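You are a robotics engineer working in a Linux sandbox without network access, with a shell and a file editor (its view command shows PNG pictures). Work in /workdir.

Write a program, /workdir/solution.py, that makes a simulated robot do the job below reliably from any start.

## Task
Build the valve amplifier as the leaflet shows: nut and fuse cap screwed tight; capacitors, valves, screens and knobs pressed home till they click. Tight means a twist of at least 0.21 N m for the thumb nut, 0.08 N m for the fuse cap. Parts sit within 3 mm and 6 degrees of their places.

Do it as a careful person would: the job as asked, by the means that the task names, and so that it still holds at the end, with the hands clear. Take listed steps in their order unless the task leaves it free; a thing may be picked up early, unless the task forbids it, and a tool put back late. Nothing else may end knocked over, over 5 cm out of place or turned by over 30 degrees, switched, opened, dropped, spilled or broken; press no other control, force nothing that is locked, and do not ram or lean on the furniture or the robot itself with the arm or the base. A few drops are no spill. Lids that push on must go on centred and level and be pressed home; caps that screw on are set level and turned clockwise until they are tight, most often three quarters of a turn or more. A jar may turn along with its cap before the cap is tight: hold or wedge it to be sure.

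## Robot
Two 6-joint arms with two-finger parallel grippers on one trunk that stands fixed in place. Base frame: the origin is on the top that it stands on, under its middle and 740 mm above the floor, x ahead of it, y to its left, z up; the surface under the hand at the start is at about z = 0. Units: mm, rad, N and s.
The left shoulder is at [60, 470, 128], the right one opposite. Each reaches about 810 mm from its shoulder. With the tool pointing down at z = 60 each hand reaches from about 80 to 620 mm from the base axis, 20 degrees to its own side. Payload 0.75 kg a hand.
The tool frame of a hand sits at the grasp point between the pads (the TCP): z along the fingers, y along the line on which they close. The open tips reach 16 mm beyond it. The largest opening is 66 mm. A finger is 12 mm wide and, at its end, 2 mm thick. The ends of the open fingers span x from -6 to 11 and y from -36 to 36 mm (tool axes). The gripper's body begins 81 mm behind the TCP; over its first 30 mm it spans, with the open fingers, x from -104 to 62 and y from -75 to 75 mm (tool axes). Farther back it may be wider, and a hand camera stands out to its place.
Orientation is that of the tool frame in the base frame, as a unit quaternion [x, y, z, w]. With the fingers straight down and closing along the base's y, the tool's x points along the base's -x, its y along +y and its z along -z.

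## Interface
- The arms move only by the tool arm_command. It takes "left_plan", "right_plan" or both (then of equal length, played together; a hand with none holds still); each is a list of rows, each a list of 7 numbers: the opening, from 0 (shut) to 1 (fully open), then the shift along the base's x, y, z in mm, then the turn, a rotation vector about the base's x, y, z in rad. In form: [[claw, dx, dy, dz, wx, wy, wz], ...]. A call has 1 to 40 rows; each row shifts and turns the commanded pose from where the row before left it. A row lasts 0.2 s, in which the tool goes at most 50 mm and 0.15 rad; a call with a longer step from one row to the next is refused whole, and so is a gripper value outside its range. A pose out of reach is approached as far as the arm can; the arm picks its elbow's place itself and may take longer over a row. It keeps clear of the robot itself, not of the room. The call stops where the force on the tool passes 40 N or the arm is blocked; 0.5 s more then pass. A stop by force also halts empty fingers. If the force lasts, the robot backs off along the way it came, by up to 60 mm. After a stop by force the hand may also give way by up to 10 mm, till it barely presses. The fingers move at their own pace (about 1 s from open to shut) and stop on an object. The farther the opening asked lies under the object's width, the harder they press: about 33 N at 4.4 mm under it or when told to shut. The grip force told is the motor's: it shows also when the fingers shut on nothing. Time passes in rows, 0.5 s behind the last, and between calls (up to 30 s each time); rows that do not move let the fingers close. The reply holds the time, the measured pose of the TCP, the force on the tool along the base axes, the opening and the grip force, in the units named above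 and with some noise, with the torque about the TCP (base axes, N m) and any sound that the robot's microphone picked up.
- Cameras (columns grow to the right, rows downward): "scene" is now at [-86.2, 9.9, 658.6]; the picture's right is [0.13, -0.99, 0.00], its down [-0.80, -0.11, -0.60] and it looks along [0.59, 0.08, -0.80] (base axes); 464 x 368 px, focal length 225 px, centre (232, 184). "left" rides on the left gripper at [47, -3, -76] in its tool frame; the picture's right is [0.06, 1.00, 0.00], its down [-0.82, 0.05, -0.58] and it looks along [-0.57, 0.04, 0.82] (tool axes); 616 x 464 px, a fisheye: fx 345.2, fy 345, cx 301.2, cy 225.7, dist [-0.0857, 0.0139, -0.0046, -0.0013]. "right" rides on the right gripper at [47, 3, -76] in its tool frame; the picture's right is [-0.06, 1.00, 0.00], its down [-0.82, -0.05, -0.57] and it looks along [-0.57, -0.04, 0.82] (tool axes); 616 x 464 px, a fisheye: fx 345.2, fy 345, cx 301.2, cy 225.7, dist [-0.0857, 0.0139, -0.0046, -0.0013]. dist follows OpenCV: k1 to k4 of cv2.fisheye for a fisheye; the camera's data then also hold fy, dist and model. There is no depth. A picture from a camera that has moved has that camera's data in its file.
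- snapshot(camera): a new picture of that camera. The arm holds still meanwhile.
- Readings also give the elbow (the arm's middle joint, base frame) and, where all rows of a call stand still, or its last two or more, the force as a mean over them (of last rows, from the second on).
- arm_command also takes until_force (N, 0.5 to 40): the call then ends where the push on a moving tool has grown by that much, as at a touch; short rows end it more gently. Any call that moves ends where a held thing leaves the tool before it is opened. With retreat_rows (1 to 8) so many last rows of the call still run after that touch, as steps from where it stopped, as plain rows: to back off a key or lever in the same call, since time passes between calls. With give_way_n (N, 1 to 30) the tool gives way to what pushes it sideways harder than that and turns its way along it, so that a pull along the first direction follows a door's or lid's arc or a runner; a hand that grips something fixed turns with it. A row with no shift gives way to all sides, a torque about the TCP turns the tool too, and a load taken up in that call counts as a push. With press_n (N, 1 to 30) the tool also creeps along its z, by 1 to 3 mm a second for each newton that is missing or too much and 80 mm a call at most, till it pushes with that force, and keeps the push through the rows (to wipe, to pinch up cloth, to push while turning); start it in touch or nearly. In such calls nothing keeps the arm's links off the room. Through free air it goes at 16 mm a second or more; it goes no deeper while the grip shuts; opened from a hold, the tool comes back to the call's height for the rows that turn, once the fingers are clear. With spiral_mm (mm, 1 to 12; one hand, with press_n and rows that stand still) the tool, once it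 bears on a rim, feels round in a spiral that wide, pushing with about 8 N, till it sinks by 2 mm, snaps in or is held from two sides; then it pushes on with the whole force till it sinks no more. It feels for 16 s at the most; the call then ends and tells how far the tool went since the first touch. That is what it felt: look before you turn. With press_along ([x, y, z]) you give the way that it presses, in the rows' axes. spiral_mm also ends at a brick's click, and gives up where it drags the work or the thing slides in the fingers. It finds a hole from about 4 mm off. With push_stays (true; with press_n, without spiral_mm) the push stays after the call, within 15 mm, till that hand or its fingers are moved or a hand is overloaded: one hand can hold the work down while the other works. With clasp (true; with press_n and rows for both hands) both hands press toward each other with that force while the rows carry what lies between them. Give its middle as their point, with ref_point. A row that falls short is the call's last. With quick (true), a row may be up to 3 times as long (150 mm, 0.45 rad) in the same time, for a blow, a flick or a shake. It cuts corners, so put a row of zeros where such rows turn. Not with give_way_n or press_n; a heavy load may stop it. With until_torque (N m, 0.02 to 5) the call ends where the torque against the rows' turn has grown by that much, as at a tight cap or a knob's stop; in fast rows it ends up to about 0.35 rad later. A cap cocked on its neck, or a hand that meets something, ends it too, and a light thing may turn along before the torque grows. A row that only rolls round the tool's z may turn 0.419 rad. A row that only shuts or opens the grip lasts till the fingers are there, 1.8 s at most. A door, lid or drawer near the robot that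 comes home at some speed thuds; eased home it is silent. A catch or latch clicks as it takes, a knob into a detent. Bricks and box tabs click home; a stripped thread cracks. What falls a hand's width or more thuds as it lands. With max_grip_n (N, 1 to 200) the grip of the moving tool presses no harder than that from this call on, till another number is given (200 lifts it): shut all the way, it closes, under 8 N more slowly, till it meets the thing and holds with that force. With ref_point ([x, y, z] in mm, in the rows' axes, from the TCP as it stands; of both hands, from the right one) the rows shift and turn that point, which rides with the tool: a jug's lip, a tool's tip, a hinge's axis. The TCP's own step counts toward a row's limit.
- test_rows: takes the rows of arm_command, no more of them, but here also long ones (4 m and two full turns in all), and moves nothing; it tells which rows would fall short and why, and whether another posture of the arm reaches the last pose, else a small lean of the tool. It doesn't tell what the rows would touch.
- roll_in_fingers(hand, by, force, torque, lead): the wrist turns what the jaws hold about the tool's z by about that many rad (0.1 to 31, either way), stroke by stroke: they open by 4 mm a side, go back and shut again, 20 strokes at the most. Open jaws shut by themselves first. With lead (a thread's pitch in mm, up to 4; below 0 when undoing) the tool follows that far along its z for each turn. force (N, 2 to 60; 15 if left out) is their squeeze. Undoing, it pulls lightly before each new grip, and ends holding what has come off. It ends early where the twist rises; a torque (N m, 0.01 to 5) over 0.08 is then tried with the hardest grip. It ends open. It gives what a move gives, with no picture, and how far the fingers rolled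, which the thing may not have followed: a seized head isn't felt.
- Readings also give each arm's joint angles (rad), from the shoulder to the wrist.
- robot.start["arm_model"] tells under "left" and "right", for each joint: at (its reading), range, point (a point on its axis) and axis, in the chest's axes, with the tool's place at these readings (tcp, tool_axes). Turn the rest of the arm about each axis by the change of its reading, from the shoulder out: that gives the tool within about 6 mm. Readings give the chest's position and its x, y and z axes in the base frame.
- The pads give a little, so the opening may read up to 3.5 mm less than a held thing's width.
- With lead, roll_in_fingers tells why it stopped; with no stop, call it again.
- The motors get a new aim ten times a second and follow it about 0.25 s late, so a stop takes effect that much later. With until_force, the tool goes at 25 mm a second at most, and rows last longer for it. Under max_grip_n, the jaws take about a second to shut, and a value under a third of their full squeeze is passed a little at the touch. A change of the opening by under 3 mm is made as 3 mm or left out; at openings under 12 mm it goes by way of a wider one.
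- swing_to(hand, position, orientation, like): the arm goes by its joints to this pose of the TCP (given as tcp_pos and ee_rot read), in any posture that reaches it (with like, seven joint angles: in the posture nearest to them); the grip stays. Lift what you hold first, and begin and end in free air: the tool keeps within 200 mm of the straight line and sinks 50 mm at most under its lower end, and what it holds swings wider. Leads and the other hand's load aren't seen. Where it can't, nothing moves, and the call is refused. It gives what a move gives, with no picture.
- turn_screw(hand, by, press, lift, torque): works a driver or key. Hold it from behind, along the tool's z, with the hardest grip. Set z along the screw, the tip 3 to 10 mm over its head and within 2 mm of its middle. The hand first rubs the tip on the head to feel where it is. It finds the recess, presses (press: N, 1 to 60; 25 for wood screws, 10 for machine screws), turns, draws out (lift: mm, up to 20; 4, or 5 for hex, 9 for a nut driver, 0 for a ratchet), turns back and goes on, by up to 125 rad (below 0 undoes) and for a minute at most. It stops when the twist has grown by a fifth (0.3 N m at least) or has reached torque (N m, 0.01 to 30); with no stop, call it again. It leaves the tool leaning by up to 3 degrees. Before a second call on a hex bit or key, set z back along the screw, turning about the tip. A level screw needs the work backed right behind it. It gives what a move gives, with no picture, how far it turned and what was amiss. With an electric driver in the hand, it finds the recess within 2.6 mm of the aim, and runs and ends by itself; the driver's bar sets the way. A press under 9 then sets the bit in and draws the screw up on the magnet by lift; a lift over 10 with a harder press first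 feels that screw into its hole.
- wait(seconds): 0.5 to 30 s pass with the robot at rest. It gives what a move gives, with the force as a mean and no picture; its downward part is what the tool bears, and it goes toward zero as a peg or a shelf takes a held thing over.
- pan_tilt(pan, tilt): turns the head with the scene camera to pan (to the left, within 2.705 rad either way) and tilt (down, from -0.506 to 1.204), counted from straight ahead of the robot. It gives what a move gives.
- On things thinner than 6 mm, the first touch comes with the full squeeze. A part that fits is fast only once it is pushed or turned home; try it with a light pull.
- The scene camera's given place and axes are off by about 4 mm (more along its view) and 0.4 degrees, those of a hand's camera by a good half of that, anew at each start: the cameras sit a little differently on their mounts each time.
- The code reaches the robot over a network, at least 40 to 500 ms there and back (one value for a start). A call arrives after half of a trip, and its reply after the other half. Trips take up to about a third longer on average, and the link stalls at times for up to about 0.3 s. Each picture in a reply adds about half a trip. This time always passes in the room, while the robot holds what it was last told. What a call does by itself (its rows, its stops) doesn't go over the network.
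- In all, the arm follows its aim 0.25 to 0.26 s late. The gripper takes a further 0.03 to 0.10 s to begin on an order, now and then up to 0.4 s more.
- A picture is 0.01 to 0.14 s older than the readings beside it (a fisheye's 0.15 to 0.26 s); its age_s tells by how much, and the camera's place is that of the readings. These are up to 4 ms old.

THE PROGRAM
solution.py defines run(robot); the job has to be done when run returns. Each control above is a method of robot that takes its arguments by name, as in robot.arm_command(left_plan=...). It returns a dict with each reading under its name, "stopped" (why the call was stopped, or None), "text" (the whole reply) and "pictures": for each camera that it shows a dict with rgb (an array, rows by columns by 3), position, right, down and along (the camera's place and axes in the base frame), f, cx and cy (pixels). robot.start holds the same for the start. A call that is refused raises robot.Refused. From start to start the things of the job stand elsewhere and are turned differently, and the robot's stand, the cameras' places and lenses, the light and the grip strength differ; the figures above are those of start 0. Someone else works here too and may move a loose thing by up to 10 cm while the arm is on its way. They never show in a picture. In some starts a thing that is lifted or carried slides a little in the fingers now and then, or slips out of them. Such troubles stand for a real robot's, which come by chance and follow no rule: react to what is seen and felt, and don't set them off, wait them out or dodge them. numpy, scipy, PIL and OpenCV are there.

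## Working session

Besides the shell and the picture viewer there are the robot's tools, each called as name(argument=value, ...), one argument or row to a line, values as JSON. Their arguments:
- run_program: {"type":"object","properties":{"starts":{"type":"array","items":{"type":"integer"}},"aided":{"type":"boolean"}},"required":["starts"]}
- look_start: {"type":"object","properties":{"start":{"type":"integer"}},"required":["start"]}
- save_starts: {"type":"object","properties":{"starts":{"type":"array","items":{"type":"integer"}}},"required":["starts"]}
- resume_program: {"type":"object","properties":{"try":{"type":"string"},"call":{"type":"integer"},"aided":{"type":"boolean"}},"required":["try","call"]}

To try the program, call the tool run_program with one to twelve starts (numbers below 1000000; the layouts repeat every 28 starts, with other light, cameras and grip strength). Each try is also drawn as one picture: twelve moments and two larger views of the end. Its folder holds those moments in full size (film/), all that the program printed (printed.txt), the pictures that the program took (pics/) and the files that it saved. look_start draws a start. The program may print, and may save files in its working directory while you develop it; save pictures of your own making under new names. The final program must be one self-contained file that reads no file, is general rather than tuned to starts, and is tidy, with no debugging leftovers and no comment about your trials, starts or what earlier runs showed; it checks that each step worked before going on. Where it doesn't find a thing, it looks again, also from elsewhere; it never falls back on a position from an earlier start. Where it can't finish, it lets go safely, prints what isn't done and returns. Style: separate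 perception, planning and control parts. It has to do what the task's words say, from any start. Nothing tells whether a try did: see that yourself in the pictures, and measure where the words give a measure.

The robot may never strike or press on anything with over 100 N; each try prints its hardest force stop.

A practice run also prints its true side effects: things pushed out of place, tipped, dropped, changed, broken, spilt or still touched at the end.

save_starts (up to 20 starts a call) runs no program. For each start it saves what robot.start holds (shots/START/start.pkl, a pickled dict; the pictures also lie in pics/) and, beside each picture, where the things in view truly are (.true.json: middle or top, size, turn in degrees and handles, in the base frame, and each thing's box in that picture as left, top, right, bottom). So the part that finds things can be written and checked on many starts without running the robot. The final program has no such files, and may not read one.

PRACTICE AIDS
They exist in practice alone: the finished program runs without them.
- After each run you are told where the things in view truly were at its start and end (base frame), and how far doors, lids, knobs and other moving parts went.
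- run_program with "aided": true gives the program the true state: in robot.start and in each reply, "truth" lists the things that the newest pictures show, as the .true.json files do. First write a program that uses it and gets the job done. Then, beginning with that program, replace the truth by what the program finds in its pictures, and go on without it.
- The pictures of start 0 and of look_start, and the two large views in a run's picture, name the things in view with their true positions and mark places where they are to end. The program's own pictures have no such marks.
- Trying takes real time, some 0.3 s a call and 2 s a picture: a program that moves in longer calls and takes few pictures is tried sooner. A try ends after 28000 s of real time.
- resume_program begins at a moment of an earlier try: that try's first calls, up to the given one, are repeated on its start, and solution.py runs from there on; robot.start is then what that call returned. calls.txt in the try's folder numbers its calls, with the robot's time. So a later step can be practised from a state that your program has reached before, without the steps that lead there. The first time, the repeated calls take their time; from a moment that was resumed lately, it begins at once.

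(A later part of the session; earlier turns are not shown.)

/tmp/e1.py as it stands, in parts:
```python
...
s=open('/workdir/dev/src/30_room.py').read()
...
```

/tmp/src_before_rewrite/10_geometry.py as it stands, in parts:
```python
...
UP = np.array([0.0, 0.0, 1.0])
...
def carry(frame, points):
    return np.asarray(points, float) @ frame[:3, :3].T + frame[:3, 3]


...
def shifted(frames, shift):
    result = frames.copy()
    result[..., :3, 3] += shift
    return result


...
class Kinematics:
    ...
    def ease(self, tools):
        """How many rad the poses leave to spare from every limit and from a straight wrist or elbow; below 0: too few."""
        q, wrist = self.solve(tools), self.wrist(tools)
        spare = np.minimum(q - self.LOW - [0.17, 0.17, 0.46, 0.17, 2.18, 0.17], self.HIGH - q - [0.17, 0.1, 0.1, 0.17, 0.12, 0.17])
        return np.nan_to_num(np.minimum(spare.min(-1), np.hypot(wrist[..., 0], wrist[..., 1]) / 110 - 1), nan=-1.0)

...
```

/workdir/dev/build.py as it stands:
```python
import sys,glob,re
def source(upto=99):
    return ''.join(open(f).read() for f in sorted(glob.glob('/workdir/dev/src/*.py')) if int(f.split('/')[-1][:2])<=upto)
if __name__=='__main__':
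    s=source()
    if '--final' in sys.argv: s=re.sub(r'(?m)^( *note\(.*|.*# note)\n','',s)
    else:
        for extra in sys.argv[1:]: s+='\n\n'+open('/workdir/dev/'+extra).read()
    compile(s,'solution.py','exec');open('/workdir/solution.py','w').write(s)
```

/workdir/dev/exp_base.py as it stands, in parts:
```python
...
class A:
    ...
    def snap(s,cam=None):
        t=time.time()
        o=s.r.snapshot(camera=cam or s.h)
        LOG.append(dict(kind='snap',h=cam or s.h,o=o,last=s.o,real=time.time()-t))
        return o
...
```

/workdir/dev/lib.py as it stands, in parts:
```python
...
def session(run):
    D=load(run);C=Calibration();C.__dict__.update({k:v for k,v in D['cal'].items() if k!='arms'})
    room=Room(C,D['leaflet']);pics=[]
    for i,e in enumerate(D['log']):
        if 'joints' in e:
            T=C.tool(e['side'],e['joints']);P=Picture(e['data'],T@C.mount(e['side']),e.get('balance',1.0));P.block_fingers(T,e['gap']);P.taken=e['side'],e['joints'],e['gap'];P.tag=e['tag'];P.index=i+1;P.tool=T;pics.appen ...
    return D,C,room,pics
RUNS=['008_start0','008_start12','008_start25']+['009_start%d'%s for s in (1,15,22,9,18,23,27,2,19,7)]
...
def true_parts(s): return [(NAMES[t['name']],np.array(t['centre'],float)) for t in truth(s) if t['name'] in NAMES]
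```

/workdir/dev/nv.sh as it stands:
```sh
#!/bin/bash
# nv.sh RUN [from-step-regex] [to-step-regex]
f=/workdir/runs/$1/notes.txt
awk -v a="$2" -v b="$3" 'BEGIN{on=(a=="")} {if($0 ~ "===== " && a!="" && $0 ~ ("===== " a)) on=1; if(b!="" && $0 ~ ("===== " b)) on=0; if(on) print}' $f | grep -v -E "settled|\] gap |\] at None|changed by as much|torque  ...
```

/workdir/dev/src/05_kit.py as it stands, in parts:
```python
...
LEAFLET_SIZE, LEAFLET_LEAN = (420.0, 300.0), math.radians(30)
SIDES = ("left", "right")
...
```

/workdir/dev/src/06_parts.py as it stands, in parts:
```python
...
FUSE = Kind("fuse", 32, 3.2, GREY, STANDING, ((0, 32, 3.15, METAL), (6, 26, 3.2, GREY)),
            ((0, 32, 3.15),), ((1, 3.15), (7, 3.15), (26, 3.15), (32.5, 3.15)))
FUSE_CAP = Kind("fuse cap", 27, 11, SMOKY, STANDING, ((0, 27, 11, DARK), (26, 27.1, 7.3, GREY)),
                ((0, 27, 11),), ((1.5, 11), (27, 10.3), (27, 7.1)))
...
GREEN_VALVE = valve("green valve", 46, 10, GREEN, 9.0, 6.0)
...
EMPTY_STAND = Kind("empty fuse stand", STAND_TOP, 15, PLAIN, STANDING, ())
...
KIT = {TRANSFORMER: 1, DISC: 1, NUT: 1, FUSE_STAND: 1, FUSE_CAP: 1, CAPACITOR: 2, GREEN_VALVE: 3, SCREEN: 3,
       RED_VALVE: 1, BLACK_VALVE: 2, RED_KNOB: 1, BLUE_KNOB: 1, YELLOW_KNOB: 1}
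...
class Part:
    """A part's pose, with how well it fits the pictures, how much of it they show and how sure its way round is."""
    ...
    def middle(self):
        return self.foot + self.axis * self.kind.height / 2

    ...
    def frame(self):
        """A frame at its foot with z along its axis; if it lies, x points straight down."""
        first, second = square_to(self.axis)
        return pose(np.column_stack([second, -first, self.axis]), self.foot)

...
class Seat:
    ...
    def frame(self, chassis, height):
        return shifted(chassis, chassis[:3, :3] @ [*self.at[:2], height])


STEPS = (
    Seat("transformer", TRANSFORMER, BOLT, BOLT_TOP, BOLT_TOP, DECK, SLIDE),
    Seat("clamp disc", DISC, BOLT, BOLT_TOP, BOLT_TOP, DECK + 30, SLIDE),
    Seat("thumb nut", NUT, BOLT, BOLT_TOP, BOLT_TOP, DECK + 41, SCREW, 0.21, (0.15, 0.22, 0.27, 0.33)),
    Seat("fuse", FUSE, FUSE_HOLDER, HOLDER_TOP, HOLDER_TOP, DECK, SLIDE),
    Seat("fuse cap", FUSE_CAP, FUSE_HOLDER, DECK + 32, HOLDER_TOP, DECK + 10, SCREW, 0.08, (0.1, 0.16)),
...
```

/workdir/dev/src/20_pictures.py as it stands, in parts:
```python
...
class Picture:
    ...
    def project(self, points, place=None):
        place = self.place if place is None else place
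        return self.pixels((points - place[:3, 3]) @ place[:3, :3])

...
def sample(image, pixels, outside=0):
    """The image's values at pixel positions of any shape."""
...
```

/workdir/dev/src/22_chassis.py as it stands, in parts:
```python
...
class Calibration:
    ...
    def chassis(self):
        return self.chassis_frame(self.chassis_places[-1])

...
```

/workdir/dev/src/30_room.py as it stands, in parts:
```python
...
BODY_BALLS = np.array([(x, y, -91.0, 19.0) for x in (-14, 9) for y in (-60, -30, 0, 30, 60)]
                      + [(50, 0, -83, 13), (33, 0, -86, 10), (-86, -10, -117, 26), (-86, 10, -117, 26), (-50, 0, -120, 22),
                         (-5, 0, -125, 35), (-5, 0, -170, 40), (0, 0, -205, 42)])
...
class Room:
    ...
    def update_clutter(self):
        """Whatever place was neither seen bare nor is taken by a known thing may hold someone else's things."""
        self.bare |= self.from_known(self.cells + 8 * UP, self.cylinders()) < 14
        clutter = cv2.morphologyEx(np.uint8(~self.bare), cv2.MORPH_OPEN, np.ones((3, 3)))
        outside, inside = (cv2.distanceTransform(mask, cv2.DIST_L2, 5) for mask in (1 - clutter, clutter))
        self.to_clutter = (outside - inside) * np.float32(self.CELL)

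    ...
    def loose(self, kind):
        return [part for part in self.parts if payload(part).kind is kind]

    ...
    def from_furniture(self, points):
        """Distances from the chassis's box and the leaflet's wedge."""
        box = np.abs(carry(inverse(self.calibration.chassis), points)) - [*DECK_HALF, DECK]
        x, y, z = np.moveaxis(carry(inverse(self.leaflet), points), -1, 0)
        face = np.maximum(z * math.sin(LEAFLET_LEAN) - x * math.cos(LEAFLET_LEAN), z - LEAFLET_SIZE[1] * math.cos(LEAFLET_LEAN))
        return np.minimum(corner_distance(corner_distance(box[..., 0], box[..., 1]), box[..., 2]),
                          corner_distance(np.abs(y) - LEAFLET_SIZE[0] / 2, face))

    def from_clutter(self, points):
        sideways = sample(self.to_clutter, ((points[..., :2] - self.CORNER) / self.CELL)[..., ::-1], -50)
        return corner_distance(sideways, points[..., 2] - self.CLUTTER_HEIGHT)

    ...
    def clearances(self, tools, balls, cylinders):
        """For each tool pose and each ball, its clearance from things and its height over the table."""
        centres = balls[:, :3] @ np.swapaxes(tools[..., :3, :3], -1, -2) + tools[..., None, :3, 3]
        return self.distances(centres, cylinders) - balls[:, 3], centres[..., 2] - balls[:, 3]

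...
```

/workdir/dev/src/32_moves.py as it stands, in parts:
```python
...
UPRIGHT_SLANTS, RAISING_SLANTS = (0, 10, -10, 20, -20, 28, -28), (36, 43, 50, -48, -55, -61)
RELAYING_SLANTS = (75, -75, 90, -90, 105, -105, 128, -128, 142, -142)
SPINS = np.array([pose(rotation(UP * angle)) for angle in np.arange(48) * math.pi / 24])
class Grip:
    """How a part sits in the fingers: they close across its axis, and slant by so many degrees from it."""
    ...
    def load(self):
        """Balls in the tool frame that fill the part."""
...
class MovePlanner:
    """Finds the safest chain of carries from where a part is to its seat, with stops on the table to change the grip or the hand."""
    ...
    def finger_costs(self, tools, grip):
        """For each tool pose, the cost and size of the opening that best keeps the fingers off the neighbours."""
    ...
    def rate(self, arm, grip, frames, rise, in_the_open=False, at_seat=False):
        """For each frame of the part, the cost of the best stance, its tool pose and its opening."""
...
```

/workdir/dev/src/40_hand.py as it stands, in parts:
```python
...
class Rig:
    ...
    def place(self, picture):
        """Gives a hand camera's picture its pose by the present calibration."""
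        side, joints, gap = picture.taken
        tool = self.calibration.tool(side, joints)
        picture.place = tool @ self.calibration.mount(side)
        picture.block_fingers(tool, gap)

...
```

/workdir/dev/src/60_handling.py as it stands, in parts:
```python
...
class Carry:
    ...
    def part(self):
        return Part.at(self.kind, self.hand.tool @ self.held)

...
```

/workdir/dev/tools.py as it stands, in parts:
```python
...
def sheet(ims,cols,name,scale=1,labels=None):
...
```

resume_program(
  try="019_start308",
  call=448,
  aided=true,
)

```text
start 308: the program ran to its end; ended at 941 s after 11 calls; force stops 0; side effects: va can0 is still touched; picture: runs/022_start308/film.png
truly, at the start (base frame, mm): amplifier chassis middle [348.0, 50.0, 46.0], turned -90.0 degrees; ring transformer middle [306.0, 281.0, 15.0], turned -163.0 degrees; clamp disc middle [333.0, 503.0, 6.0], turned -27.0 degrees; fuse middle [368.0, -166.0, 20.0], turned -111.0 degrees; thumb nut middle [416.0, -222.0, 7.0], turned 70.0 degrees; blue capacitor middle [147.0, 90.0, 15.0], turned -35.0 degrees; blue capacitor middle [451.0, -152.0, 15.0], turned 165.0 degrees; red rectifier valve middle [221.0, -144.0, 13.0], turned 112.0 degrees; large black valve middle [598.0, 454.0, 16.0], turned 178.0 degrees; large black valve middle [409.0, 277.0, 16.0], turned 124.0 degrees; small green valve middle [514.0, 365.0, 10.0], turned -3.0 degrees; valve screen middle [107.0, -8.0, 15.0], turned 62.0 degrees; small green valve middle [358.0, -254.0, 10.0], turned -146.0 degrees; valve screen middle [171.0, 355.0, 15.0], turned -126.0 degrees; small green valve middle [223.0, 435.0, 10.0], turned 142.0 degrees; valve screen middle [537.0, -204.0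, 15.0], turned 108.0 degrees
truly, at the end (base frame, mm): amplifier chassis middle [348.0, 50.0, 46.0], turned -90.0 degrees; ring transformer middle [407.0, 158.0, 55.0], turned 167.0 degrees; clamp disc middle [407.0, 159.0, 75.0], turned 80.0 degrees; thumb nut middle [408.0, 158.0, 88.0], turned 83.0 degrees; blue capacitor middle [410.0, 5.0, 63.0], turned -86.0 degrees; blue capacitor middle [410.0, 70.0, 63.0], turned 128.0 degrees; red rectifier valve middle [221.0, -144.0, 13.0], turned 112.0 degrees; large black valve middle [598.0, 454.0, 16.0], turned 178.0 degrees; large black valve middle [409.0, 277.0, 16.0], turned 124.0 degrees; valve screen middle [107.0, -8.0, 15.0], turned 62.0 degrees; small green valve middle [358.0, -254.0, 10.0], turned -146.0 degrees; valve screen middle [171.0, 355.0, 15.0], turned -126.0 degrees; small green valve middle [223.0, 435.0, 10.0], turned 142.0 degrees; valve screen middle [537.0, -204.0, 15.0], turned 108.0 degrees; red knob middle [109.0, -203.0, 10.0], turned -157.0 degrees; yellow knob middle [457.0, -386.0, 10.0], turned -128.0 degrees
```

resume_program(
  try="019_start319",
  call=656,
  aided=true,
)

```text
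start 319: the program ran to its end; ended at 1522 s after 141 calls; force stops 0; side effects: none; picture: runs/023_start319/film.png
truly, at the start (base frame, mm): amplifier chassis middle [348.0, 50.0, 46.0], turned -90.0 degrees; ring transformer middle [340.0, 392.0, 15.0], turned -168.0 degrees; clamp disc middle [320.0, 262.0, 6.0], turned 81.0 degrees; fuse middle [385.0, -164.0, 20.0], turned -110.0 degrees; thumb nut middle [213.0, -71.0, 7.0], turned -103.0 degrees; blue capacitor middle [562.0, -236.0, 15.0], turned -149.0 degrees; blue capacitor middle [273.0, -159.0, 15.0], turned 166.0 degrees; red rectifier valve middle [284.0, -278.0, 13.0], turned 142.0 degrees; large black valve middle [578.0, 339.0, 16.0], turned -52.0 degrees; large black valve middle [388.0, 501.0, 16.0], turned -150.0 degrees; small green valve middle [89.0, 91.0, 10.0], turned -11.0 degrees; valve screen middle [479.0, 35.0, 15.0], turned 97.0 degrees; small green valve middle [211.0, -247.0, 10.0], turned -62.0 degrees; valve screen middle [158.0, 335.0, 15.0], turned 76.0 degrees; small green valve middle [495.0, 331.0, 10.0], turned 122.0 degrees; valve screen middle [103.0, -117.0, 15.0], turned -133.0 degrees
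truly, at the end (base frame, mm): amplifier chassis middle [347.0, 49.0, 46.0], turned -90.0 degrees; ring transformer middle [408.0, 157.0, 55.0], turned 139.0 degrees; clamp disc middle [407.0, 158.0, 75.0], turned 55.0 degrees; thumb nut middle [408.0, 157.0, 88.0], turned -162.0 degrees; blue capacitor middle [408.0, 4.0, 63.0], turned -31.0 degrees; blue capacitor middle [409.0, 69.0, 63.0], turned -70.0 degrees; red rectifier valve middle [284.0, -278.0, 13.0], turned 142.0 degrees; large black valve middle [578.0, 339.0, 16.0], turned -52.0 degrees; large black valve middle [388.0, 501.0, 16.0], turned -150.0 degrees; small green valve middle [341.0, 129.0, 63.0], turned -66.0 degrees; valve screen middle [341.0, 129.0, 66.0], turned -19.0 degrees; small green valve middle [341.0, 25.0, 63.0], turned -16.0 degrees; valve screen middle [158.0, 335.0, 15.0], turned 76.0 degrees; small green valve middle [341.0, 77.0, 63.0], turned 21.0 degrees; valve screen middle [341.0, 78.0, 66.0], turned -170.0 degrees; red knob middle [466.0, -292.0, 10.0], turned -34.0 degrees
```

```bash
cd /workdir/runs; for r in 022_* 023_*; do echo "## $r"; cat $r/printed.txt | head; grep -v -E "settled|\] gap|\] at " $r/notes.txt | sed -E 's/ +/ /g; s/\[ /[/g; s/ \]/]/g' | cut -c1-320; done
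```

```text
## 022_start308
[2 927s] [{'name': 'blue capacitor', 'centre': [410.0, 5.0, 64.0], 'size': [30.0, 30.0, 46.0], 'yaw': -87.0, 'tilt': 0, 'foot_top_z': [41.0, 87.0]}]
[2 927s] TRUTH open False [([410.0, 5.0, 64.0], 0, [41.0, 87.0], -87.0)] [-4.8 6.7 -2.3] 
[2 927s] === press
[6 935s] press 14 [2. -1.2 2.1] [1.8 -4. 16.3]
[7 935s] TRUTH pressed False [([411.0, 4.0, 64.0], 3, [40.0, 88.0], -86.0)] [1.8 -4. 16.3] 
[8 939s] heard: snap
[8 939s] press 22 [1.7 -0.3 1.4] [-4.4 4. 25.]
[9 939s] TRUTH pressed True [([410.0, 4.0, 63.0], 2, [39.0, 87.0], -86.0)] [-4.4 4. 25.] 
[10 941s] END True
## 023_start319
[2 1316s] [{'name': 'valve screen', 'centre': [341.0, 78.0, 66.0], 'size': [29.0, 29.0, 52.0], 'yaw': -97.0, 'tilt': 0, 'foot_top_z': [40.0, 93.0]}]
[2 1316s] TRUTH open False [([341.0, 78.0, 66.0], 0, [40.0, 93.0], -97.0)] [-5. 8.4 -2.1] 
[2 1316s] === press
[7 1326s] press 14 [0.7 0.1 1.2] [0.9 -1.6 15.9]
[8 1326s] TRUTH pressed False [([341.0, 78.0, 66.0], 1, [40.0, 93.0], -97.0)] [0.9 -1.6 15.9] 
[9 1330s] press 22 [1.7 -1.4 1.7] [-1.8 0. 24.3]
[10 1330s] TRUTH pressed False [([342.0, 77.0, 67.0], 3, [40.0, 94.0], -97.0)] [-1.8 0. 24.3] 
[11 1333s] press 28 [2.5 -2.5 2.3] [-1.9 0.9 31.2]
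[12 1333s] TRUTH pressed False [([342.0, 76.0, 67.0], 4, [40.0, 95.0], -97.0)] [-1.9 0.9 31.2] 
[13 1334s] === lean
[20 1346s] lean 0 [0.1 0.2 1.] [2.3 -2.5 21.7]
[21 1346s] TRUTH leant False [([341.0, 78.0, 66.0], 0, [40.0, 93.0], -97.0)] [2.3 -2.5 21.7] 
[22 1348s] lean 3 [0.2 0.1 0.9] [-3.8 6.7 23.1]
[23 1348s] TRUTH leant False [([341.0, 78.0, 66.0], 0, [40.0, 93.0], -97.0)] [-3.8 6.7 23.1] 
[24 1350s] lean 6 [1.7 -1.7 1.3] [-8.8 12.6 22.1]
[25 1350s] TRUTH leant False [([342.0, 77.0, 67.0], 2, [40.0, 94.0], -97.0)] [-8.8 12.6 22.1] 
[26 1352s] lean -3 [0. 0.1 0.9] [5.4 -6.8 26.6]
[27 1352s] TRUTH leant False [([341.0, 77.0, 66.0], 0, [40.0, 93.0], -97.0)] [5.4 -6.8 26.6] 
[29 1356s] === reinsert
[37 1369s] TRUTH gripped False [([341.0, 77.0, 66.0], 0, [40.0, 93.0], -97.0)] [0.4 -1. 4.8] [0. 0. 40.]
[39 1371s] TRUTH lifted False [([340.0, 78.0, 78.0], 0, [51.0, 104.0], -96.0)] [1.6 -1.4 -5.6] [-1.5 -0.9 51.]
[45 1381s] peck [0.2 2.8 -0.2] [-0.5 -0.4] [0. 0.1 8.7] 26.90
[52 1392s] peck [1.4 0.4 -8.2] [0.2 0.1] [-1.2 2.3 2.2] 26.90
[52 1392s] entered True
[54 1393s] TRUTH down False [([341.0, 76.0, 67.0], 4, [40.0, 95.0], -97.0)] [1.3 -1.7 4.3] [1.4 0.6 40.5]
[56 1396s] TRUTH push 8 False [([341.0, 77.0, 67.0], 2, [40.0, 93.0], -96.0)] [-3.5 5. 13.9] [0.3 -0. 39.6]
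[58 1398s] TRUTH push 14 False [([341.0, 78.0, 66.0], 0, [40.0, 93.0], -96.0)] [-3.1 4.2 19.9] [-0.2 -0.4 38.8]
[62 1402s] TRUTH let go False [([341.0, 78.0, 66.0], 0, [40.0, 93.0], -96.0)] [0.7 -1.2 -4.4] 
[62 1402s] === press
[66 1411s] press 14 [1.5 -2.3 1.8] [1. -2. 16.9]
[67 1411s] TRUTH pressed False [([341.0, 77.0, 67.0], 2, [40.0, 94.0], -97.0)] [1. -2. 16.9] 
[68 1414s] press 22 [2.8 -3.7 2.2] [0.5 0.2 25.]
[69 1414s] TRUTH pressed False [([342.0, 76.0, 67.0], 4, [40.0, 95.0], -97.0)] [0.5 0.2 25.] 
[70 1418s] press 28 [2.8 -3.8 2.2] [0.2 0.9 31.7]
[71 1418s] TRUTH pressed False [([342.0, 76.0, 67.0], 5, [40.0, 95.0], -97.0)] [0.2 0.9 31.7] 
[72 1420s] === spin
[78 1429s] TRUTH gripped False [([340.0, 77.0, 66.0], 0, [40.0, 93.0], -97.0)] [-2.3 3.5 3.] [-0. 0. 40.]
[80 1431s] TRUTH lifted False [([341.0, 77.0, 69.0], 0, [43.0, 95.0], -97.0)] [-4.2 6.9 -1.1] [-0.1 0.1 42.4]
[82 1433s] TRUTH spun False [([341.0, 77.0, 68.0], 1, [41.0, 95.0], -122.0)] [0.5 -2.6 1.5] [0.3 0.4 41.8]
[84 1435s] TRUTH down False [([341.0, 77.0, 66.0], 1, [40.0, 93.0], -122.0)] [3. -4.1 10.1] [0.6 0.4 39.8]
[86 1437s] TRUTH push 8 False [([342.0, 77.0, 66.0], 0, [40.0, 93.0], -122.0)] [-3.2 3. 12.3] [0.4 0.6 39.7]
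[88 1439s] TRUTH push 14 False [([342.0, 77.0, 66.0], 0, [40.0, 93.0], -122.0)] [0. -0.7 18.7] [0.3 0.7 39.6]
[92 1444s] TRUTH let go False [([342.0, 77.0, 66.0], 0, [40.0, 93.0], -122.0)] [1.7 -1.6 -4.7] 
[92 1444s] === press
[99 1459s] press 14 [0.6 -1.5 0.9] [-1.4 0.8 18.2]
[100 1459s] TRUTH pressed False [([342.0, 77.0, 66.0], 0, [40.0, 93.0], -122.0)] [-1.4 0.8 18.2] 
[101 1462s] press 22 [0.7 -1.5 1.] [-2.6 2.6 24.6]
[102 1462s] TRUTH pressed False [([342.0, 77.0, 66.0], 0, [40.0, 93.0], -122.0)] [-2.6 2.6 24.6] 
[103 1466s] press 28 [0.9 -1.6 1.2] [-5.1 5.8 30.2]
[104 1466s] TRUTH pressed False [([342.0, 77.0, 66.0], 1, [40.0, 93.0], -122.0)] [-5.1 5.8 30.2] 
[105 1467s] === spin
[112 1478s] TRUTH gripped False [([342.0, 77.0, 66.0], 0, [40.0, 93.0], -123.0)] [-0.4 0.4 5.4] [0. -0. 40.]
[114 1480s] TRUTH lifted False [([341.0, 78.0, 76.0], 1, [50.0, 103.0], -123.0)] [1.4 -2.3 -4.2] [-1.1 -0.6 49.9]
[116 1483s] TRUTH spun False [([343.0, 76.0, 80.0], 0, [54.0, 107.0], -169.0)] [3. -5.8 -2.1] [0.6 0.6 54.1]
[119 1489s] peck [-1.5 -1.5 -4.9] [0.2 0.2] [-0.8 0.7 2.3] 27.30
[120 1489s] in hand 0.80 [0.1 1.3 -0.4 0. -0.7 -0.]
[120 1489s] track 0.79 shift [-0.3 1.8 -0.7]
[120 1489s] seen [0.4 0.2 -3.8]
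[120 1489s] entered True
[122 1492s] TRUTH down False [([341.0, 78.0, 66.0], 1, [40.0, 93.0], -169.0)] [4.7 -6.4 7.3] [0.2 0.7 41.1]
[124 1494s] TRUTH push 8 False [([341.0, 78.0, 66.0], 0, [40.0, 93.0], -170.0)] [2.5 -2.8 10.] [0.3 0.9 40.9]
[126 1496s] TRUTH push 14 False [([341.0, 78.0, 66.0], 0, [40.0, 93.0], -170.0)] [2.1 -3.6 16.4] [0.4 0.8 40.8]
[130 1501s] TRUTH let go False [([341.0, 78.0, 66.0], 0, [40.0, 93.0], -170.0)] [1.2 -1.4 -4.8] 
[130 1501s] === press
[134 1514s] press 14 [2.1 -1.8 1.3] [1. -0.1 15.6]
[135 1514s] TRUTH pressed False [([341.0, 77.0, 67.0], 1, [40.0, 93.0], -170.0)] [1. -0.1 15.6] 
[136 1517s] press 22 [3.3 -3.2 1.8] [0.8 -2.2 26.3]
[137 1517s] TRUTH pressed False [([342.0, 76.0, 67.0], 3, [40.0, 94.0], -170.0)] [0.8 -2.2 26.3] 
[138 1520s] press 28 [3.3 -3.2 1.8] [-1.1 0.9 32.]
[139 1520s] TRUTH pressed False [([342.0, 76.0, 67.0], 3, [40.0, 94.0], -170.0)] [-1.1 0.9 32.] 
[140 1522s] END False
```

```bash
cd /workdir/dev && cat > t65.py <<'E'
import pickle,json,glob,re,numpy as np,sys
for run in sys.argv[1:]:
    D=pickle.load(open(f'/workdir/runs/{run}/log.pkl','rb'));L=D['log'];s=int(run.split('start')[1])
    ch=[e['chassis'] for e in L if e['chassis'] is not None][-1];inv=np.linalg.inv(ch)
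    # order: merge the orders of all truth lists by identity of table position
    T=[e for e in L if 'truth' in e]
    print('###',run)
    last=None
    for e in T[-400:]:
        if 'after screen' in e['tag'] or 'trouble screen' in e['tag'] or 'track screen' in e['tag']:
            row=[]
            for t in e['truth']:
                if 'screen' in t[0] or 'green' in t[0]:
                    p=inv@np.r_[t[1],1];seat={-80:'V2',-28:'V3',24:'V4'}.get(min((-80,-28,24),key=lambda x:abs(x-p[0]))) if t[1][2]>50 else 'table'
                    row.append(('S' if 'screen' in t[0] else 'g')+':'+seat)
            if row!=last: print(e['tag'],row)
            last=row
    sc=[t['centre'] for t in json.load(open(f'/workdir/shots/{s%28}/pics/000_scene.true.json'))['things'] if 'screen' in t['name']]
    print(sc)
    step=None
    for l in open(f'/workdir/runs/{run}/notes.txt'):
        if '=====' in l: step=l.split('=====')[1].strip()
        elif ' plan ' in l and step and step.startswith('screen'): print('   ',step,re.findall(r'\[[-0-9. ]+\]',l)[0]);step=None
E
python3 t65.py 019_start309 019_start316 019_start319 019_start310 019_start317
```

```text
### 019_start309
track screen V2 ['g:V2', 'S:V2', 'g:V4', 'S:table', 'g:V3', 'S:table']
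track screen V3 ['g:V2', 'S:V2', 'g:V4', 'S:V3', 'g:V3', 'S:table']
track screen V4 ['g:V2', 'S:V2', 'g:V4', 'S:V3', 'g:V3', 'S:V4']
[[245.0, -255.0, 15.0], [548.0, 383.0, 15.0], [530.0, -338.0, 15.0]]
    screen V2 [ 241.  -255.8   14.5]
    screen V3 [549.2 379.   14.5]
    screen V4 [ 526.5 -337.4   14.5]
### 019_start316
track screen V2 ['g:V4', 'S:V2', 'g:V3', 'S:table', 'g:V2', 'S:table']
track screen V3 ['g:V4', 'S:V2', 'g:V3', 'S:V3', 'g:V2', 'S:table']
track screen V4 ['g:V4', 'S:V2', 'g:V3', 'S:V3', 'g:V2', 'S:V4']
[[205.0, -46.0, 15.0], [219.0, 397.0, 15.0], [554.0, -244.0, 15.0]]
    screen V2 [203.3 -44.   14.5]
    screen V3 [219.7 396.5  14.5]
    screen V4 [ 551.4 -247.4   14.5]
### 019_start319
track screen V2 ['g:V2', 'S:V2', 'g:V4', 'S:table', 'g:V3', 'S:table']
track screen V3 ['g:V2', 'S:V2', 'g:V4', 'S:table', 'g:V3', 'S:V3']
[[479.0, 35.0, 15.0], [158.0, 335.0, 15.0], [103.0, -117.0, 15.0]]
    screen V2 [478.6  29.8  14.5]
    screen V3 [ 102.7 -118.1   14.5]
### 019_start310
track screen V2 ['g:V4', 'S:table', 'g:V3', 'S:V2', 'g:V2', 'S:table']
[[87.0, -189.0, 15.0], [103.0, 26.0, 15.0], [279.0, -327.0, 15.0]]
    screen V2 [103.2  24.3  14.5]
### 019_start317
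track screen V2 ['g:V4', 'S:table', 'g:V2', 'S:table', 'g:V3', 'S:V2']
[[263.0, -292.0, 15.0], [495.0, 385.0, 15.0], [421.0, -144.0, 15.0]]
    screen V2 [ 417.6 -140.9   14.5]
```

```bash
cd /workdir && ls v/ | head -80; ls *.png *.md *.txt 2>/dev/null; ls; python3 -c "
import json
for t in json.load(open('/workdir/shots/11/pics/000_scene.true.json'))['things']: print(t)
" | cut -c1-260; python3 -c "
import json
d=json.load(open('/workdir/shots/11/pics/000_scene.true.json'));print({k:v for k,v in d.items() if k!='things'})"
```

```text
a.png
all0.png
all1.png
all2.png
all3.png
all4.png
b.png
s0_left.png
s0_right.png
s0_scene.png
s1_left.png
s1_right.png
s1_scene.png
s2_left.png
s2_right.png
s2_scene.png
s3_left.png
s3_right.png
s3_scene.png
dev
pics
runs
shots
solution.py
start0
v
{'name': 'amplifier chassis', 'centre': [348.0, 50.0, 46.0], 'size': [320.0, 200.0, 92.0], 'yaw': -90.0, 'tilt': 0, 'foot_top_z': [0.0, 92.0], 'box': [177, 150, 277, 210]}
{'name': 'ring transformer', 'centre': [340.0, 392.0, 15.0], 'size': [58.0, 58.0, 30.0], 'yaw': -168.0, 'tilt': 0, 'foot_top_z': [0.0, 30.0], 'box': [124, 167, 143, 184]}
{'name': 'clamp disc', 'centre': [320.0, 262.0, 6.0], 'size': [48.0, 48.0, 11.0], 'yaw': 81.0, 'tilt': 0, 'foot_top_z': [0.0, 11.0], 'box': [162, 179, 176, 191]}
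{'name': 'fuse', 'centre': [385.0, -164.0, 20.0], 'size': [6.0, 6.0, 32.0], 'yaw': -110.0, 'tilt': 0, 'foot_top_z': [4.0, 36.0]}
{'name': 'thumb nut', 'centre': [213.0, -71.0, 7.0], 'size': [28.0, 28.0, 14.0], 'yaw': -103.0, 'tilt': 0, 'foot_top_z': [0.0, 14.0], 'box': [259, 214, 268, 224]}
{'name': 'blue capacitor', 'centre': [562.0, -236.0, 15.0], 'size': [30.0, 30.0, 46.0], 'yaw': -149.0, 'tilt': 90, 'foot_top_z': [0.0, 30.0], 'box': [299, 136, 312, 147]}
{'name': 'blue capacitor', 'centre': [273.0, -159.0, 15.0], 'size': [30.0, 30.0, 46.0], 'yaw': 166.0, 'tilt': 90, 'foot_top_z': [0.0, 30.0], 'box': [283, 197, 299, 210]}
{'name': 'red rectifier valve', 'centre': [284.0, -278.0, 13.0], 'size': [26.0, 26.0, 62.0], 'yaw': 142.0, 'tilt': 90, 'foot_top_z': [0.0, 26.0], 'box': [319, 196, 334, 212]}
{'name': 'large black valve', 'centre': [578.0, 339.0, 16.0], 'size': [31.0, 31.0, 80.0], 'yaw': -52.0, 'tilt': 90, 'foot_top_z': [0.0, 31.0], 'box': [155, 125, 169, 136]}
{'name': 'large black valve', 'centre': [388.0, 501.0, 16.0], 'size': [31.0, 31.0, 80.0], 'yaw': -150.0, 'tilt': 90, 'foot_top_z': [0.0, 31.0], 'box': [104, 154, 115, 173]}
{'name': 'small green valve', 'centre': [89.0, 91.0, 10.0], 'size': [20.0, 20.0, 46.0], 'yaw': -11.0, 'tilt': 88, 'foot_top_z': [-1.0, 20.0], 'box': [203, 245, 213, 262]}
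{'name': 'valve screen', 'centre': [479.0, 35.0, 15.0], 'size': [29.0, 29.0, 52.0], 'yaw': 97.0, 'tilt': 90, 'foot_top_z': [0.0, 29.0], 'box': [230, 149, 244, 155]}
{'name': 'small green valve', 'centre': [211.0, -247.0, 10.0], 'size': [20.0, 20.0, 46.0], 'yaw': -62.0, 'tilt': 88, 'foot_top_z': [-1.0, 20.0], 'box': [313, 219, 328, 228]}
{'name': 'valve screen', 'centre': [158.0, 335.0, 15.0], 'size': [29.0, 29.0, 52.0], 'yaw': 76.0, 'tilt': 90, 'foot_top_z': [0.0, 29.0], 'box': [122, 217, 143, 231]}
{'name': 'small green valve', 'centre': [495.0, 331.0, 10.0], 'size': [20.0, 20.0, 46.0], 'yaw': 122.0, 'tilt': 88, 'foot_top_z': [-1.0, 20.0], 'box': [156, 142, 168, 150]}
{'name': 'valve screen', 'centre': [103.0, -117.0, 15.0], 'size': [29.0, 29.0, 52.0], 'yaw': -133.0, 'tilt': 90, 'foot_top_z': [0.0, 29.0], 'box': [270, 244, 290, 265]}
{'time_s': 0.0}
```

```bash
cd /workdir; ls pics | head; ls runs | tr '\n' ' '
```

```text
002_start1 004_start0 005_start0 005_start4 005_start8 006_start0 006_start11 006_start4 006_start8 007_start0 008_start0 008_start12 008_start25 009_start1 009_start15 009_start18 009_start19 009_start2 009_start22 009_start23 009_start27 009_start7 009_start9 010_start0 011_start0 011_start23 012_start0 012_start23 013_start0 013_start23 013_start9 014_start0 014_start12 014_start23 014_start9 015_start101 015_start102 015_start104 015_start105 015_start108 015_start110 015_start115 015_start116 015_start118 019_start308 019_start309 019_start310 019_start313 019_start315 019_start316 019_start317 019_start318 019_start319 019_start320 020_start319 021_start308 022_start308 023_start319 
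```

```bash
cd /workdir/dev && cat > t66.py <<'E'
from lib import *
best=[]
for run in RUNS+['019_start309','019_start316','019_start319']:
    try: D,C,room,pics=session(run)
    except Exception as e: print(run,e);continue
    L=room.leaflet
    u,v=np.meshgrid(np.linspace(210,-210,1260),np.linspace(300,0,900))
    X=carry(L,np.stack([v*math.sin(LEAFLET_LEAN),u,v*math.cos(LEAFLET_LEAN)],-1))
    for P in pics:
        px=P.project(X[::30,::30]);ok=((px>0)&(px<[615,463])).all(-1)&(((X[::30,::30]-P.eye)@P.place[:3,2])>30)
        if ok.mean()>0.15:
            area=np.abs(np.cross(np.diff(px,axis=0)[:,:-1],np.diff(px,axis=1)[:-1]))[ok[:-1,:-1]].sum()
            best.append((area,ok.mean(),run,P.index))
best.sort(reverse=True);print(best[:12])
E
OMP_NUM_THREADS=1 python3 t66.py 2>&1 | tail -3 | cut -c1-1200; grep -l -i "snapshot" /workdir/runs/00[2-7]*/calls.txt; ls /workdir/runs/002_start1/pics /workdir/runs/004_start0/pics | grep png | tr '\n' ' '
```

```text
/workdir/dev/t66.py:12: DeprecationWarning: Arrays of 2-dimensional vectors are deprecated. Use arrays of 3-dimensional vectors instead. (deprecated in NumPy 2.0)
  area=np.abs(np.cross(np.diff(px,axis=0)[:,:-1],np.diff(px,axis=1)[:-1]))[ok[:-1,:-1]].sum()
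[(np.float64(124663.05270346455), np.float64(0.6658730158730158), '019_start319', 542), (np.float64(120314.00059533404), np.float64(0.7563492063492063), '019_start319', 545), (np.float64(117345.80552162339), np.float64(0.6452380952380953), '019_start319', 548), (np.float64(110059.00673812446), np.float64(0.7746031746031746), '019_start309', 843), (np.float64(106947.4620883088), np.float64(0.7452380952380953), '019_start309', 234), (np.float64(106017.2030208749), np.float64(0.7309523809523809), '019_start309', 225), (np.float64(99167.04116853961), np.float64(0.6190476190476191), '008_start25', 11), (np.float64(98678.93166436648), np.float64(0.9452380952380952), '009_start27', 27), (np.float64(88196.57659006187), np.float64(0.523015873015873), '019_start316', 340), (np.float64(87628.24567268736), np.float64(0.6666666666666666), '019_start309', 734), (np.float64(86679.34145816274), np.float64(0.46190476190476193), '019_start316', 301), (np.float64(86065.2357957041), np.float64(0.5888888888888889), '019_start319', 395)]
/workdir/runs/004_start0/calls.txt
/workdir/runs/005_start0/calls.txt
/workdir/runs/005_start4/calls.txt
/workdir/runs/005_start8/calls.txt
/workdir/runs/006_start0/calls.txt
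/workdir/runs/006_start11/calls.txt
/workdir/runs/006_start4/calls.txt
/workdir/runs/006_start8/calls.txt
/workdir/runs/007_start0/calls.txt
000_left.png 000_right.png 000_scene.png 000_left.png 000_right.png 000_scene.png 003_left.png 005_left.png 008_left.png 010_left.png 012_left.png 014_left.png 017_left.png 019_scene.png 
```

```bash
cd /workdir/dev && cat > t67.py <<'E'
from lib import *
ims=[]
for run,idx in (('009_start27',27),('019_start309',843)):
    D,C,room,pics=session(run);L=room.leaflet
    u,v=np.meshgrid(np.linspace(215,-215,1000),np.linspace(305,-5,720))
    X=carry(L,np.stack([v*math.sin(LEAFLET_LEAN),u,v*math.cos(LEAFLET_LEAN)],-1))
    P=[p for p in pics if p.index==idx][0];px=P.project(X).astype(np.float32)
    ims.append(cv2.remap(P.rgb.astype(np.uint8),px[...,0],px[...,1],cv2.INTER_CUBIC))
sheet(ims,2,'a',0.8)
E
OMP_NUM_THREADS=1 python3 t67.py
```

```text
(no output)
```

View /workdir/v/a.png

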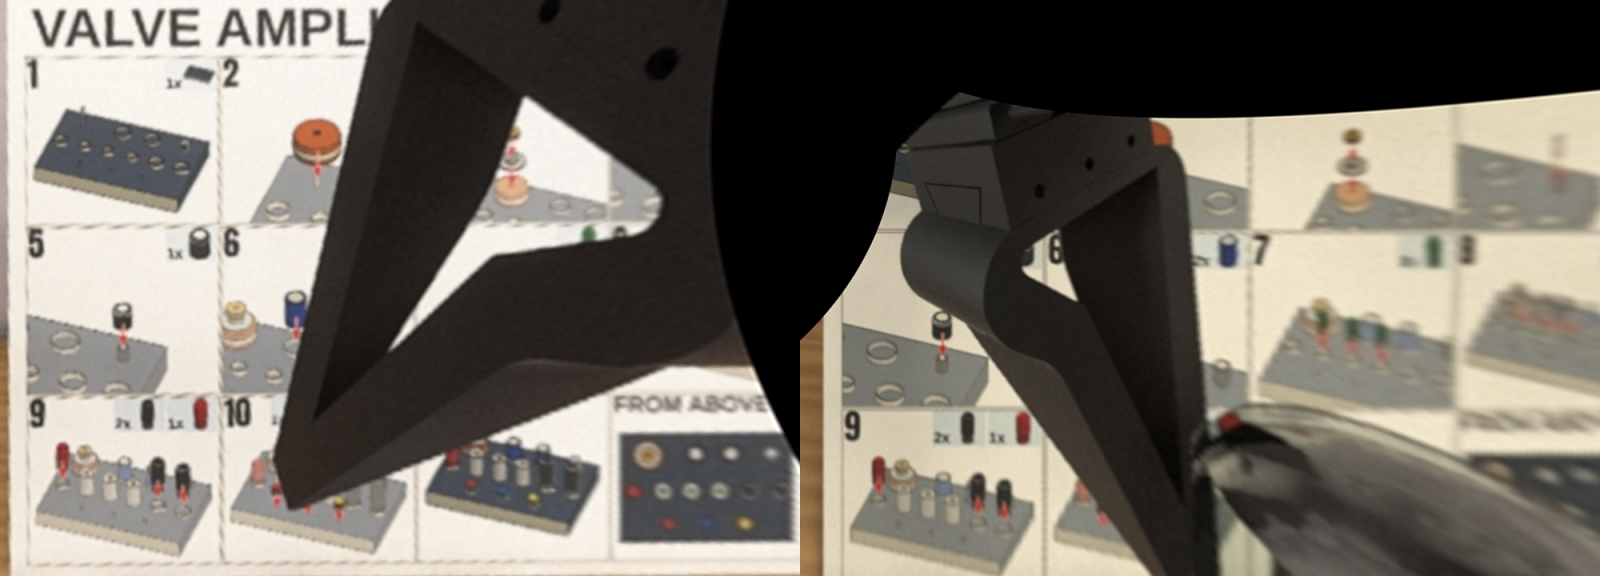

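```bash
cd /workdir/dev && cat > t66.py <<'E'
from lib import *
import glob
best=[]
runs=RUNS+[r.split('/')[-1] for r in glob.glob('/workdir/runs/019*')]
u,v=np.meshgrid(np.linspace(-100,-215,460),np.linspace(195,85,440))
for run in runs:
    D,C,room,pics=session(run)
    L=room.leaflet
    X=carry(L,np.stack([v*math.sin(LEAFLET_LEAN),u,v*math.cos(LEAFLET_LEAN)],-1))
    for P in pics:
        px=P.project(X[::40,::40]);ok=((px>0)&(px<[615,463])).all(-1)&(((X[::40,::40]-P.eye)@P.place[:3,2])>30)&(sample(P.blocked.astype(np.float32),px,1)<0.5)
        if ok.mean()>0.85:
            a,b=np.diff(px,axis=0)[:,:-1],np.diff(px,axis=1)[:-1]
            area=np.abs(a[...,0]*b[...,1]-a[...,1]*b[...,0]).sum();px=P.project(X).astype(np.float32)
            best.append((area,run,P.index,cv2.remap(P.rgb.astype(np.uint8),px[...,0],px[...,1],cv2.INTER_CUBIC)))
    best=sorted(best,key=lambda b:-b[0])[:3]
print([b[:3] for b in best]);sheet([b[3] for b in best],3,'a',1)
E
OMP_NUM_THREADS=1 python3 t66.py 2>&1 | tail -3 | cut -c1-600; ls /workdir/runs/004_start0/pics
```

```text
[(np.float64(16212.218518431488), '019_start318', 503), (np.float64(15163.44394077432), '009_start1', 36), (np.float64(13035.737482005326), '009_start18', 48)]
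000_left.json
000_left.png
000_right.json
000_right.png
000_scene.json
000_scene.png
003_left.json
003_left.png
005_left.json
005_left.png
008_left.json
008_left.png
010_left.json
010_left.png
012_left.json
012_left.png
014_left.json
014_left.png
017_left.json
017_left.png
019_scene.json
019_scene.png
```

View /workdir/v/a.png

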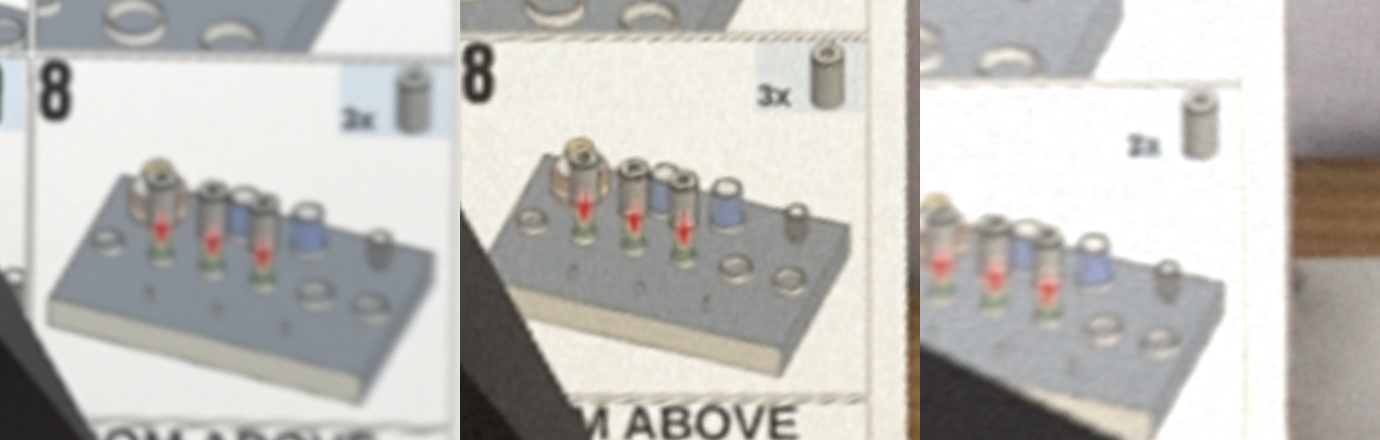

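```bash
cd /workdir/dev
sh nv.sh 019_start313 "fuse cap" C1 | head -30; sh nv.sh 019_start318 "V4" "screen" | head -20; python3 t65.py 019_start309 >/dev/null; python3 - <<'E'
import pickle
for run in ('019_start309','019_start316'):
    L=pickle.load(open(f'/workdir/runs/{run}/log.pkl','rb'))['log']
    print([ [t[1] for t in e['truth'] if 'black' in t[0]] for e in L if 'after V6' in e['tag']])
E
```

```text
[223 532s] ===== fuse cap
[223 532s] TROUBLE no fuse cap is to be seen where a hand gets at it
[252 598s] search fuse cap 2000 [(([223.6, 138.2, 13.5]), 'standing', np.float64(0.53))]
[252 598s] TROUBLE no fuse cap is to be seen where a hand gets at it
[284 682s] search fuse cap 2000 [(([224.2, 138.5, 13.5]), 'standing', np.float64(0.53))]
[284 682s] TROUBLE no fuse cap is to be seen where a hand gets at it
[316 765s] search fuse cap 2000 [(([224.4, 138.2, 13.5]), 'standing', np.float64(0.56))]
[316 765s] TROUBLE no fuse cap is to be seen where a hand gets at it
[350 852s] search fuse cap 2000 [(([224.8, 138.6, 13.5]), 'standing', np.float64(0.54))]
[350 852s] TROUBLE no fuse cap is to be seen where a hand gets at it
[384 935s] search fuse cap 2000 [(([224.2, 138.6, 13.5]), 'standing', np.float64(0.52))]
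[384 935s] TROUBLE no fuse cap is to be seen where a hand gets at it
[384 935s] GIVEN UP no fuse cap is to be seen where a hand gets at it
[385 952s] END cpu 140.24 MB 270
[489 998s] ===== V4
[489 998s] TROUBLE no green valve is to be seen where a hand gets at it
[518 1055s] search green valve 2000 [(([664. , 308.3, 10.]), 'lying', np.float64(0.46))]
[518 1055s] TROUBLE no green valve is to be seen where a hand gets at it
[548 1124s] search green valve 2000 [(([662., 309., 10.]), 'lying', np.float64(0.38))]
[548 1124s] TROUBLE no green valve is to be seen where a hand gets at it
[578 1190s] search green valve 2000 [(([661.7, 310.8, 10.]), 'lying', np.float64(0.35))]
[578 1190s] TROUBLE no green valve is to be seen where a hand gets at it
[612 1264s] search green valve 2000 [(([661.4, 308.8, 10.]), 'lying', np.float64(0.43))]
[612 1264s] TROUBLE no green valve is to be seen where a hand gets at it
[642 1337s] search green valve 2000 [(([662.6, 311.9, 10.]), 'lying', np.float64(0.45))]
[642 1337s] TROUBLE no green valve is to be seen where a hand gets at it
[642 1337s] GIVEN UP no green valve is to be seen where a hand gets at it
[643 1351s] END cpu 193.10 MB 277
[[[399.0, 69.0, 80.0], [454.0, 79.0, 80.0]]]
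[[[342.0, -29.0, 80.0], [342.0, -85.0, 80.0]]]
```

```bash
cd /workdir/dev && cat > t68.py <<'E'
from lib import *
KINDS={k.name:k for k in (*KIT,FUSE,EMPTY_STAND)}
def state(run,call):
    D,C,room,pics=session(run);snap=[x for x in D['log'][:call] if 'parts' in x][-1]
    room.bare=D['bare'];room.parts=[Part(KINDS[n],f,a,way_round=1.0) for n,f,a in snap['parts']];room.filled=[s for s in STEPS if s.name in snap['filled']]
    room.update_clutter();return D,C,room,pics
if __name__=='__main__':
  for run,call,kind in (('019_start313',222,FUSE_CAP),('019_start318',488,GREEN_VALVE)):
    D,C,room,pics=state(run,call);part=room.loose(kind)[0];seat=STEPS[len(room.filled)]
    print(run,part.middle,part.axis,C.chassis[:2,3],room.leaflet[:2,3],room.leaflet[:2,0],'true at start',[c for k,c in true_parts(int(run[-3:])) if k is kind])
    print('furn',room.from_furniture(part.middle[None]),'clutter',room.from_clutter(part.middle[None]),[(p.kind.name,p.middle) for p in room.parts if p is not part and np.linalg.norm(p.middle-part.middle)<90])
    P=MovePlanner(room,part,seat,[])
    for side in SIDES:
        arm=C.arms[side]
        for slant in UPRIGHT_SLANTS+RAISING_SLANTS+RELAYING_SLANTS:
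            grip=Grip(kind,slant);tools=part.frame@SPINS@grip.tool
            roll=np.abs(tools[...,2,1]);us=(tools[...,2,2]<(-0.55 if slant>0 else -0.45))&(roll<0.51)
            if not us.any(): continue
            tools=tools[us];ease=np.minimum(arm.ease(tools),arm.ease(shifted(tools,UP*50))+0.05)
            if ease.max()<-0.3: continue
            ok=ease>0
            th,tb=room.clearances(tools,BODY_BALLS,P.cylinders);body=np.minimum(th.min(-1),tb.min(-1));fc=P.finger_costs(tools,grip)[0]
            c=P.rate(arm,grip,part.frame[None],50)[0]
            there=P.rate(arm,grip,seat.frame(C.chassis,seat.home)[None],seat.clear-seat.home+15,at_seat=True)[0]
            print(side,slant,'ease %.2f'%ease.max(),ok.sum(),'body',body[ok].max() if ok.any() else body.max(),'fing',fc[ok].min() if ok.any() else '',c,'seat',there)
E
OMP_NUM_THREADS=1 python3 t68.py
```

```text
019_start313 [225.05 139.59  13.5 ] [0. 0. 1.] [377.69  64.76] [530.68  57.42] [ 1. -0.] true at start []
furn [47.02] clutter [280.] [('blue knob', array([233.39,  53.81,   9.75]))]
left 0 ease 0.58 44 body 62.49058452559976 fing 0.0 [0.02] seat [inf]
left 10 ease 0.78 45 body 64.81093270621115 fing 0.0 [0.03] seat [inf]
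left -10 ease 0.68 44 body 68.93252452781172 fing 0.0 [0.44] seat [inf]
left 20 ease 0.78 46 body 67.69424513623105 fing 0.0 [0.03] seat [7.17]
left -20 ease 0.74 42 body 68.84752655029297 fing 0.0 [0.88] seat [6.21]
left 28 ease 0.77 43 body 60.59946671049539 fing 0.0 [0.03] seat [1.14]
left -28 ease 0.71 38 body 65.10242074438403 fing 0.0 [1.07] seat [1.45]
left 36 ease 0.76 42 body 40.791118091278165 fing 0.0 [0.22] seat [1.1]
left 43 ease 0.75 44 body 22.864384289450186 fing 0.0 [0.35] seat [1.92]
left 50 ease 0.74 46 body 4.432810517115122 fing 0.0 [inf] seat [8.55]
left -48 ease 0.54 38 body 26.73733981432467 fing 0.0 [1.29] seat [1.72]
left -55 ease 0.43 38 body 14.098218148022184 fing 0.0 [3.81] seat [3.67]
left -61 ease 0.37 32 body 3.113904515816394 fing 0.0 [inf] seat [13.48]
right 20 ease 0.23 10 body 67.69424513623105 fing 0.0 [1.75] seat [0.85]
right -20 ease 0.26 13 body 68.6598839738451 fing 0.0 [0.] seat [0.32]
right 28 ease 0.32 12 body 60.59946671049539 fing 0.0 [1.08] seat [0.86]
right -28 ease 0.36 15 body 65.10242074438403 fing 0.0 [0.22] seat [0.49]
right 36 ease 0.36 16 body 40.791118091278165 fing 0.0 [1.07] seat [0.92]
right 43 ease 0.34 16 body 22.864384289450186 fing 0.0 [1.1] seat [1.09]
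right 50 ease 0.35 14 body 4.432810517115122 fing 0.0 [inf] seat [2.74]
right -48 ease 0.34 14 body 26.73733981432467 fing 0.0 [1.11] seat [1.15]
right -55 ease 0.34 13 body 14.098218148022184 fing 0.0 [4.22] seat [1.25]
right -61 ease 0.32 14 body 3.113904515816394 fing 0.0 [inf] seat [1.38]
019_start318 [663.21 311.06  10.  ] [ 0.99 -0.14  0.  ] [289.54  75.41] [510.13  50.95] [ 1.   -0.08] true at start [array([658., 318.,  10.]), array([ 470., -241.,   10.]), array([339., 277.,  10.])]
furn [62.14] clutter [86.72] []
left 105 ease -0.00 0 body 40.06065938888855 fing  [inf] seat [inf]
left -105 ease 0.17 6 body 25.529750017657882 fing 0.0 [inf] seat [inf]
left 128 ease 0.33 7 body 20.614696284015153 fing 0.0 [inf] seat [inf]
left -128 ease 0.32 9 body 28.59196085256888 fing 0.0 [inf] seat [inf]
left 142 ease 0.10 1 body -35.19170064688183 fing inf [inf] seat [inf]
left -142 ease 0.20 2 body -38.581868938060325 fing inf [inf] seat [inf]
```

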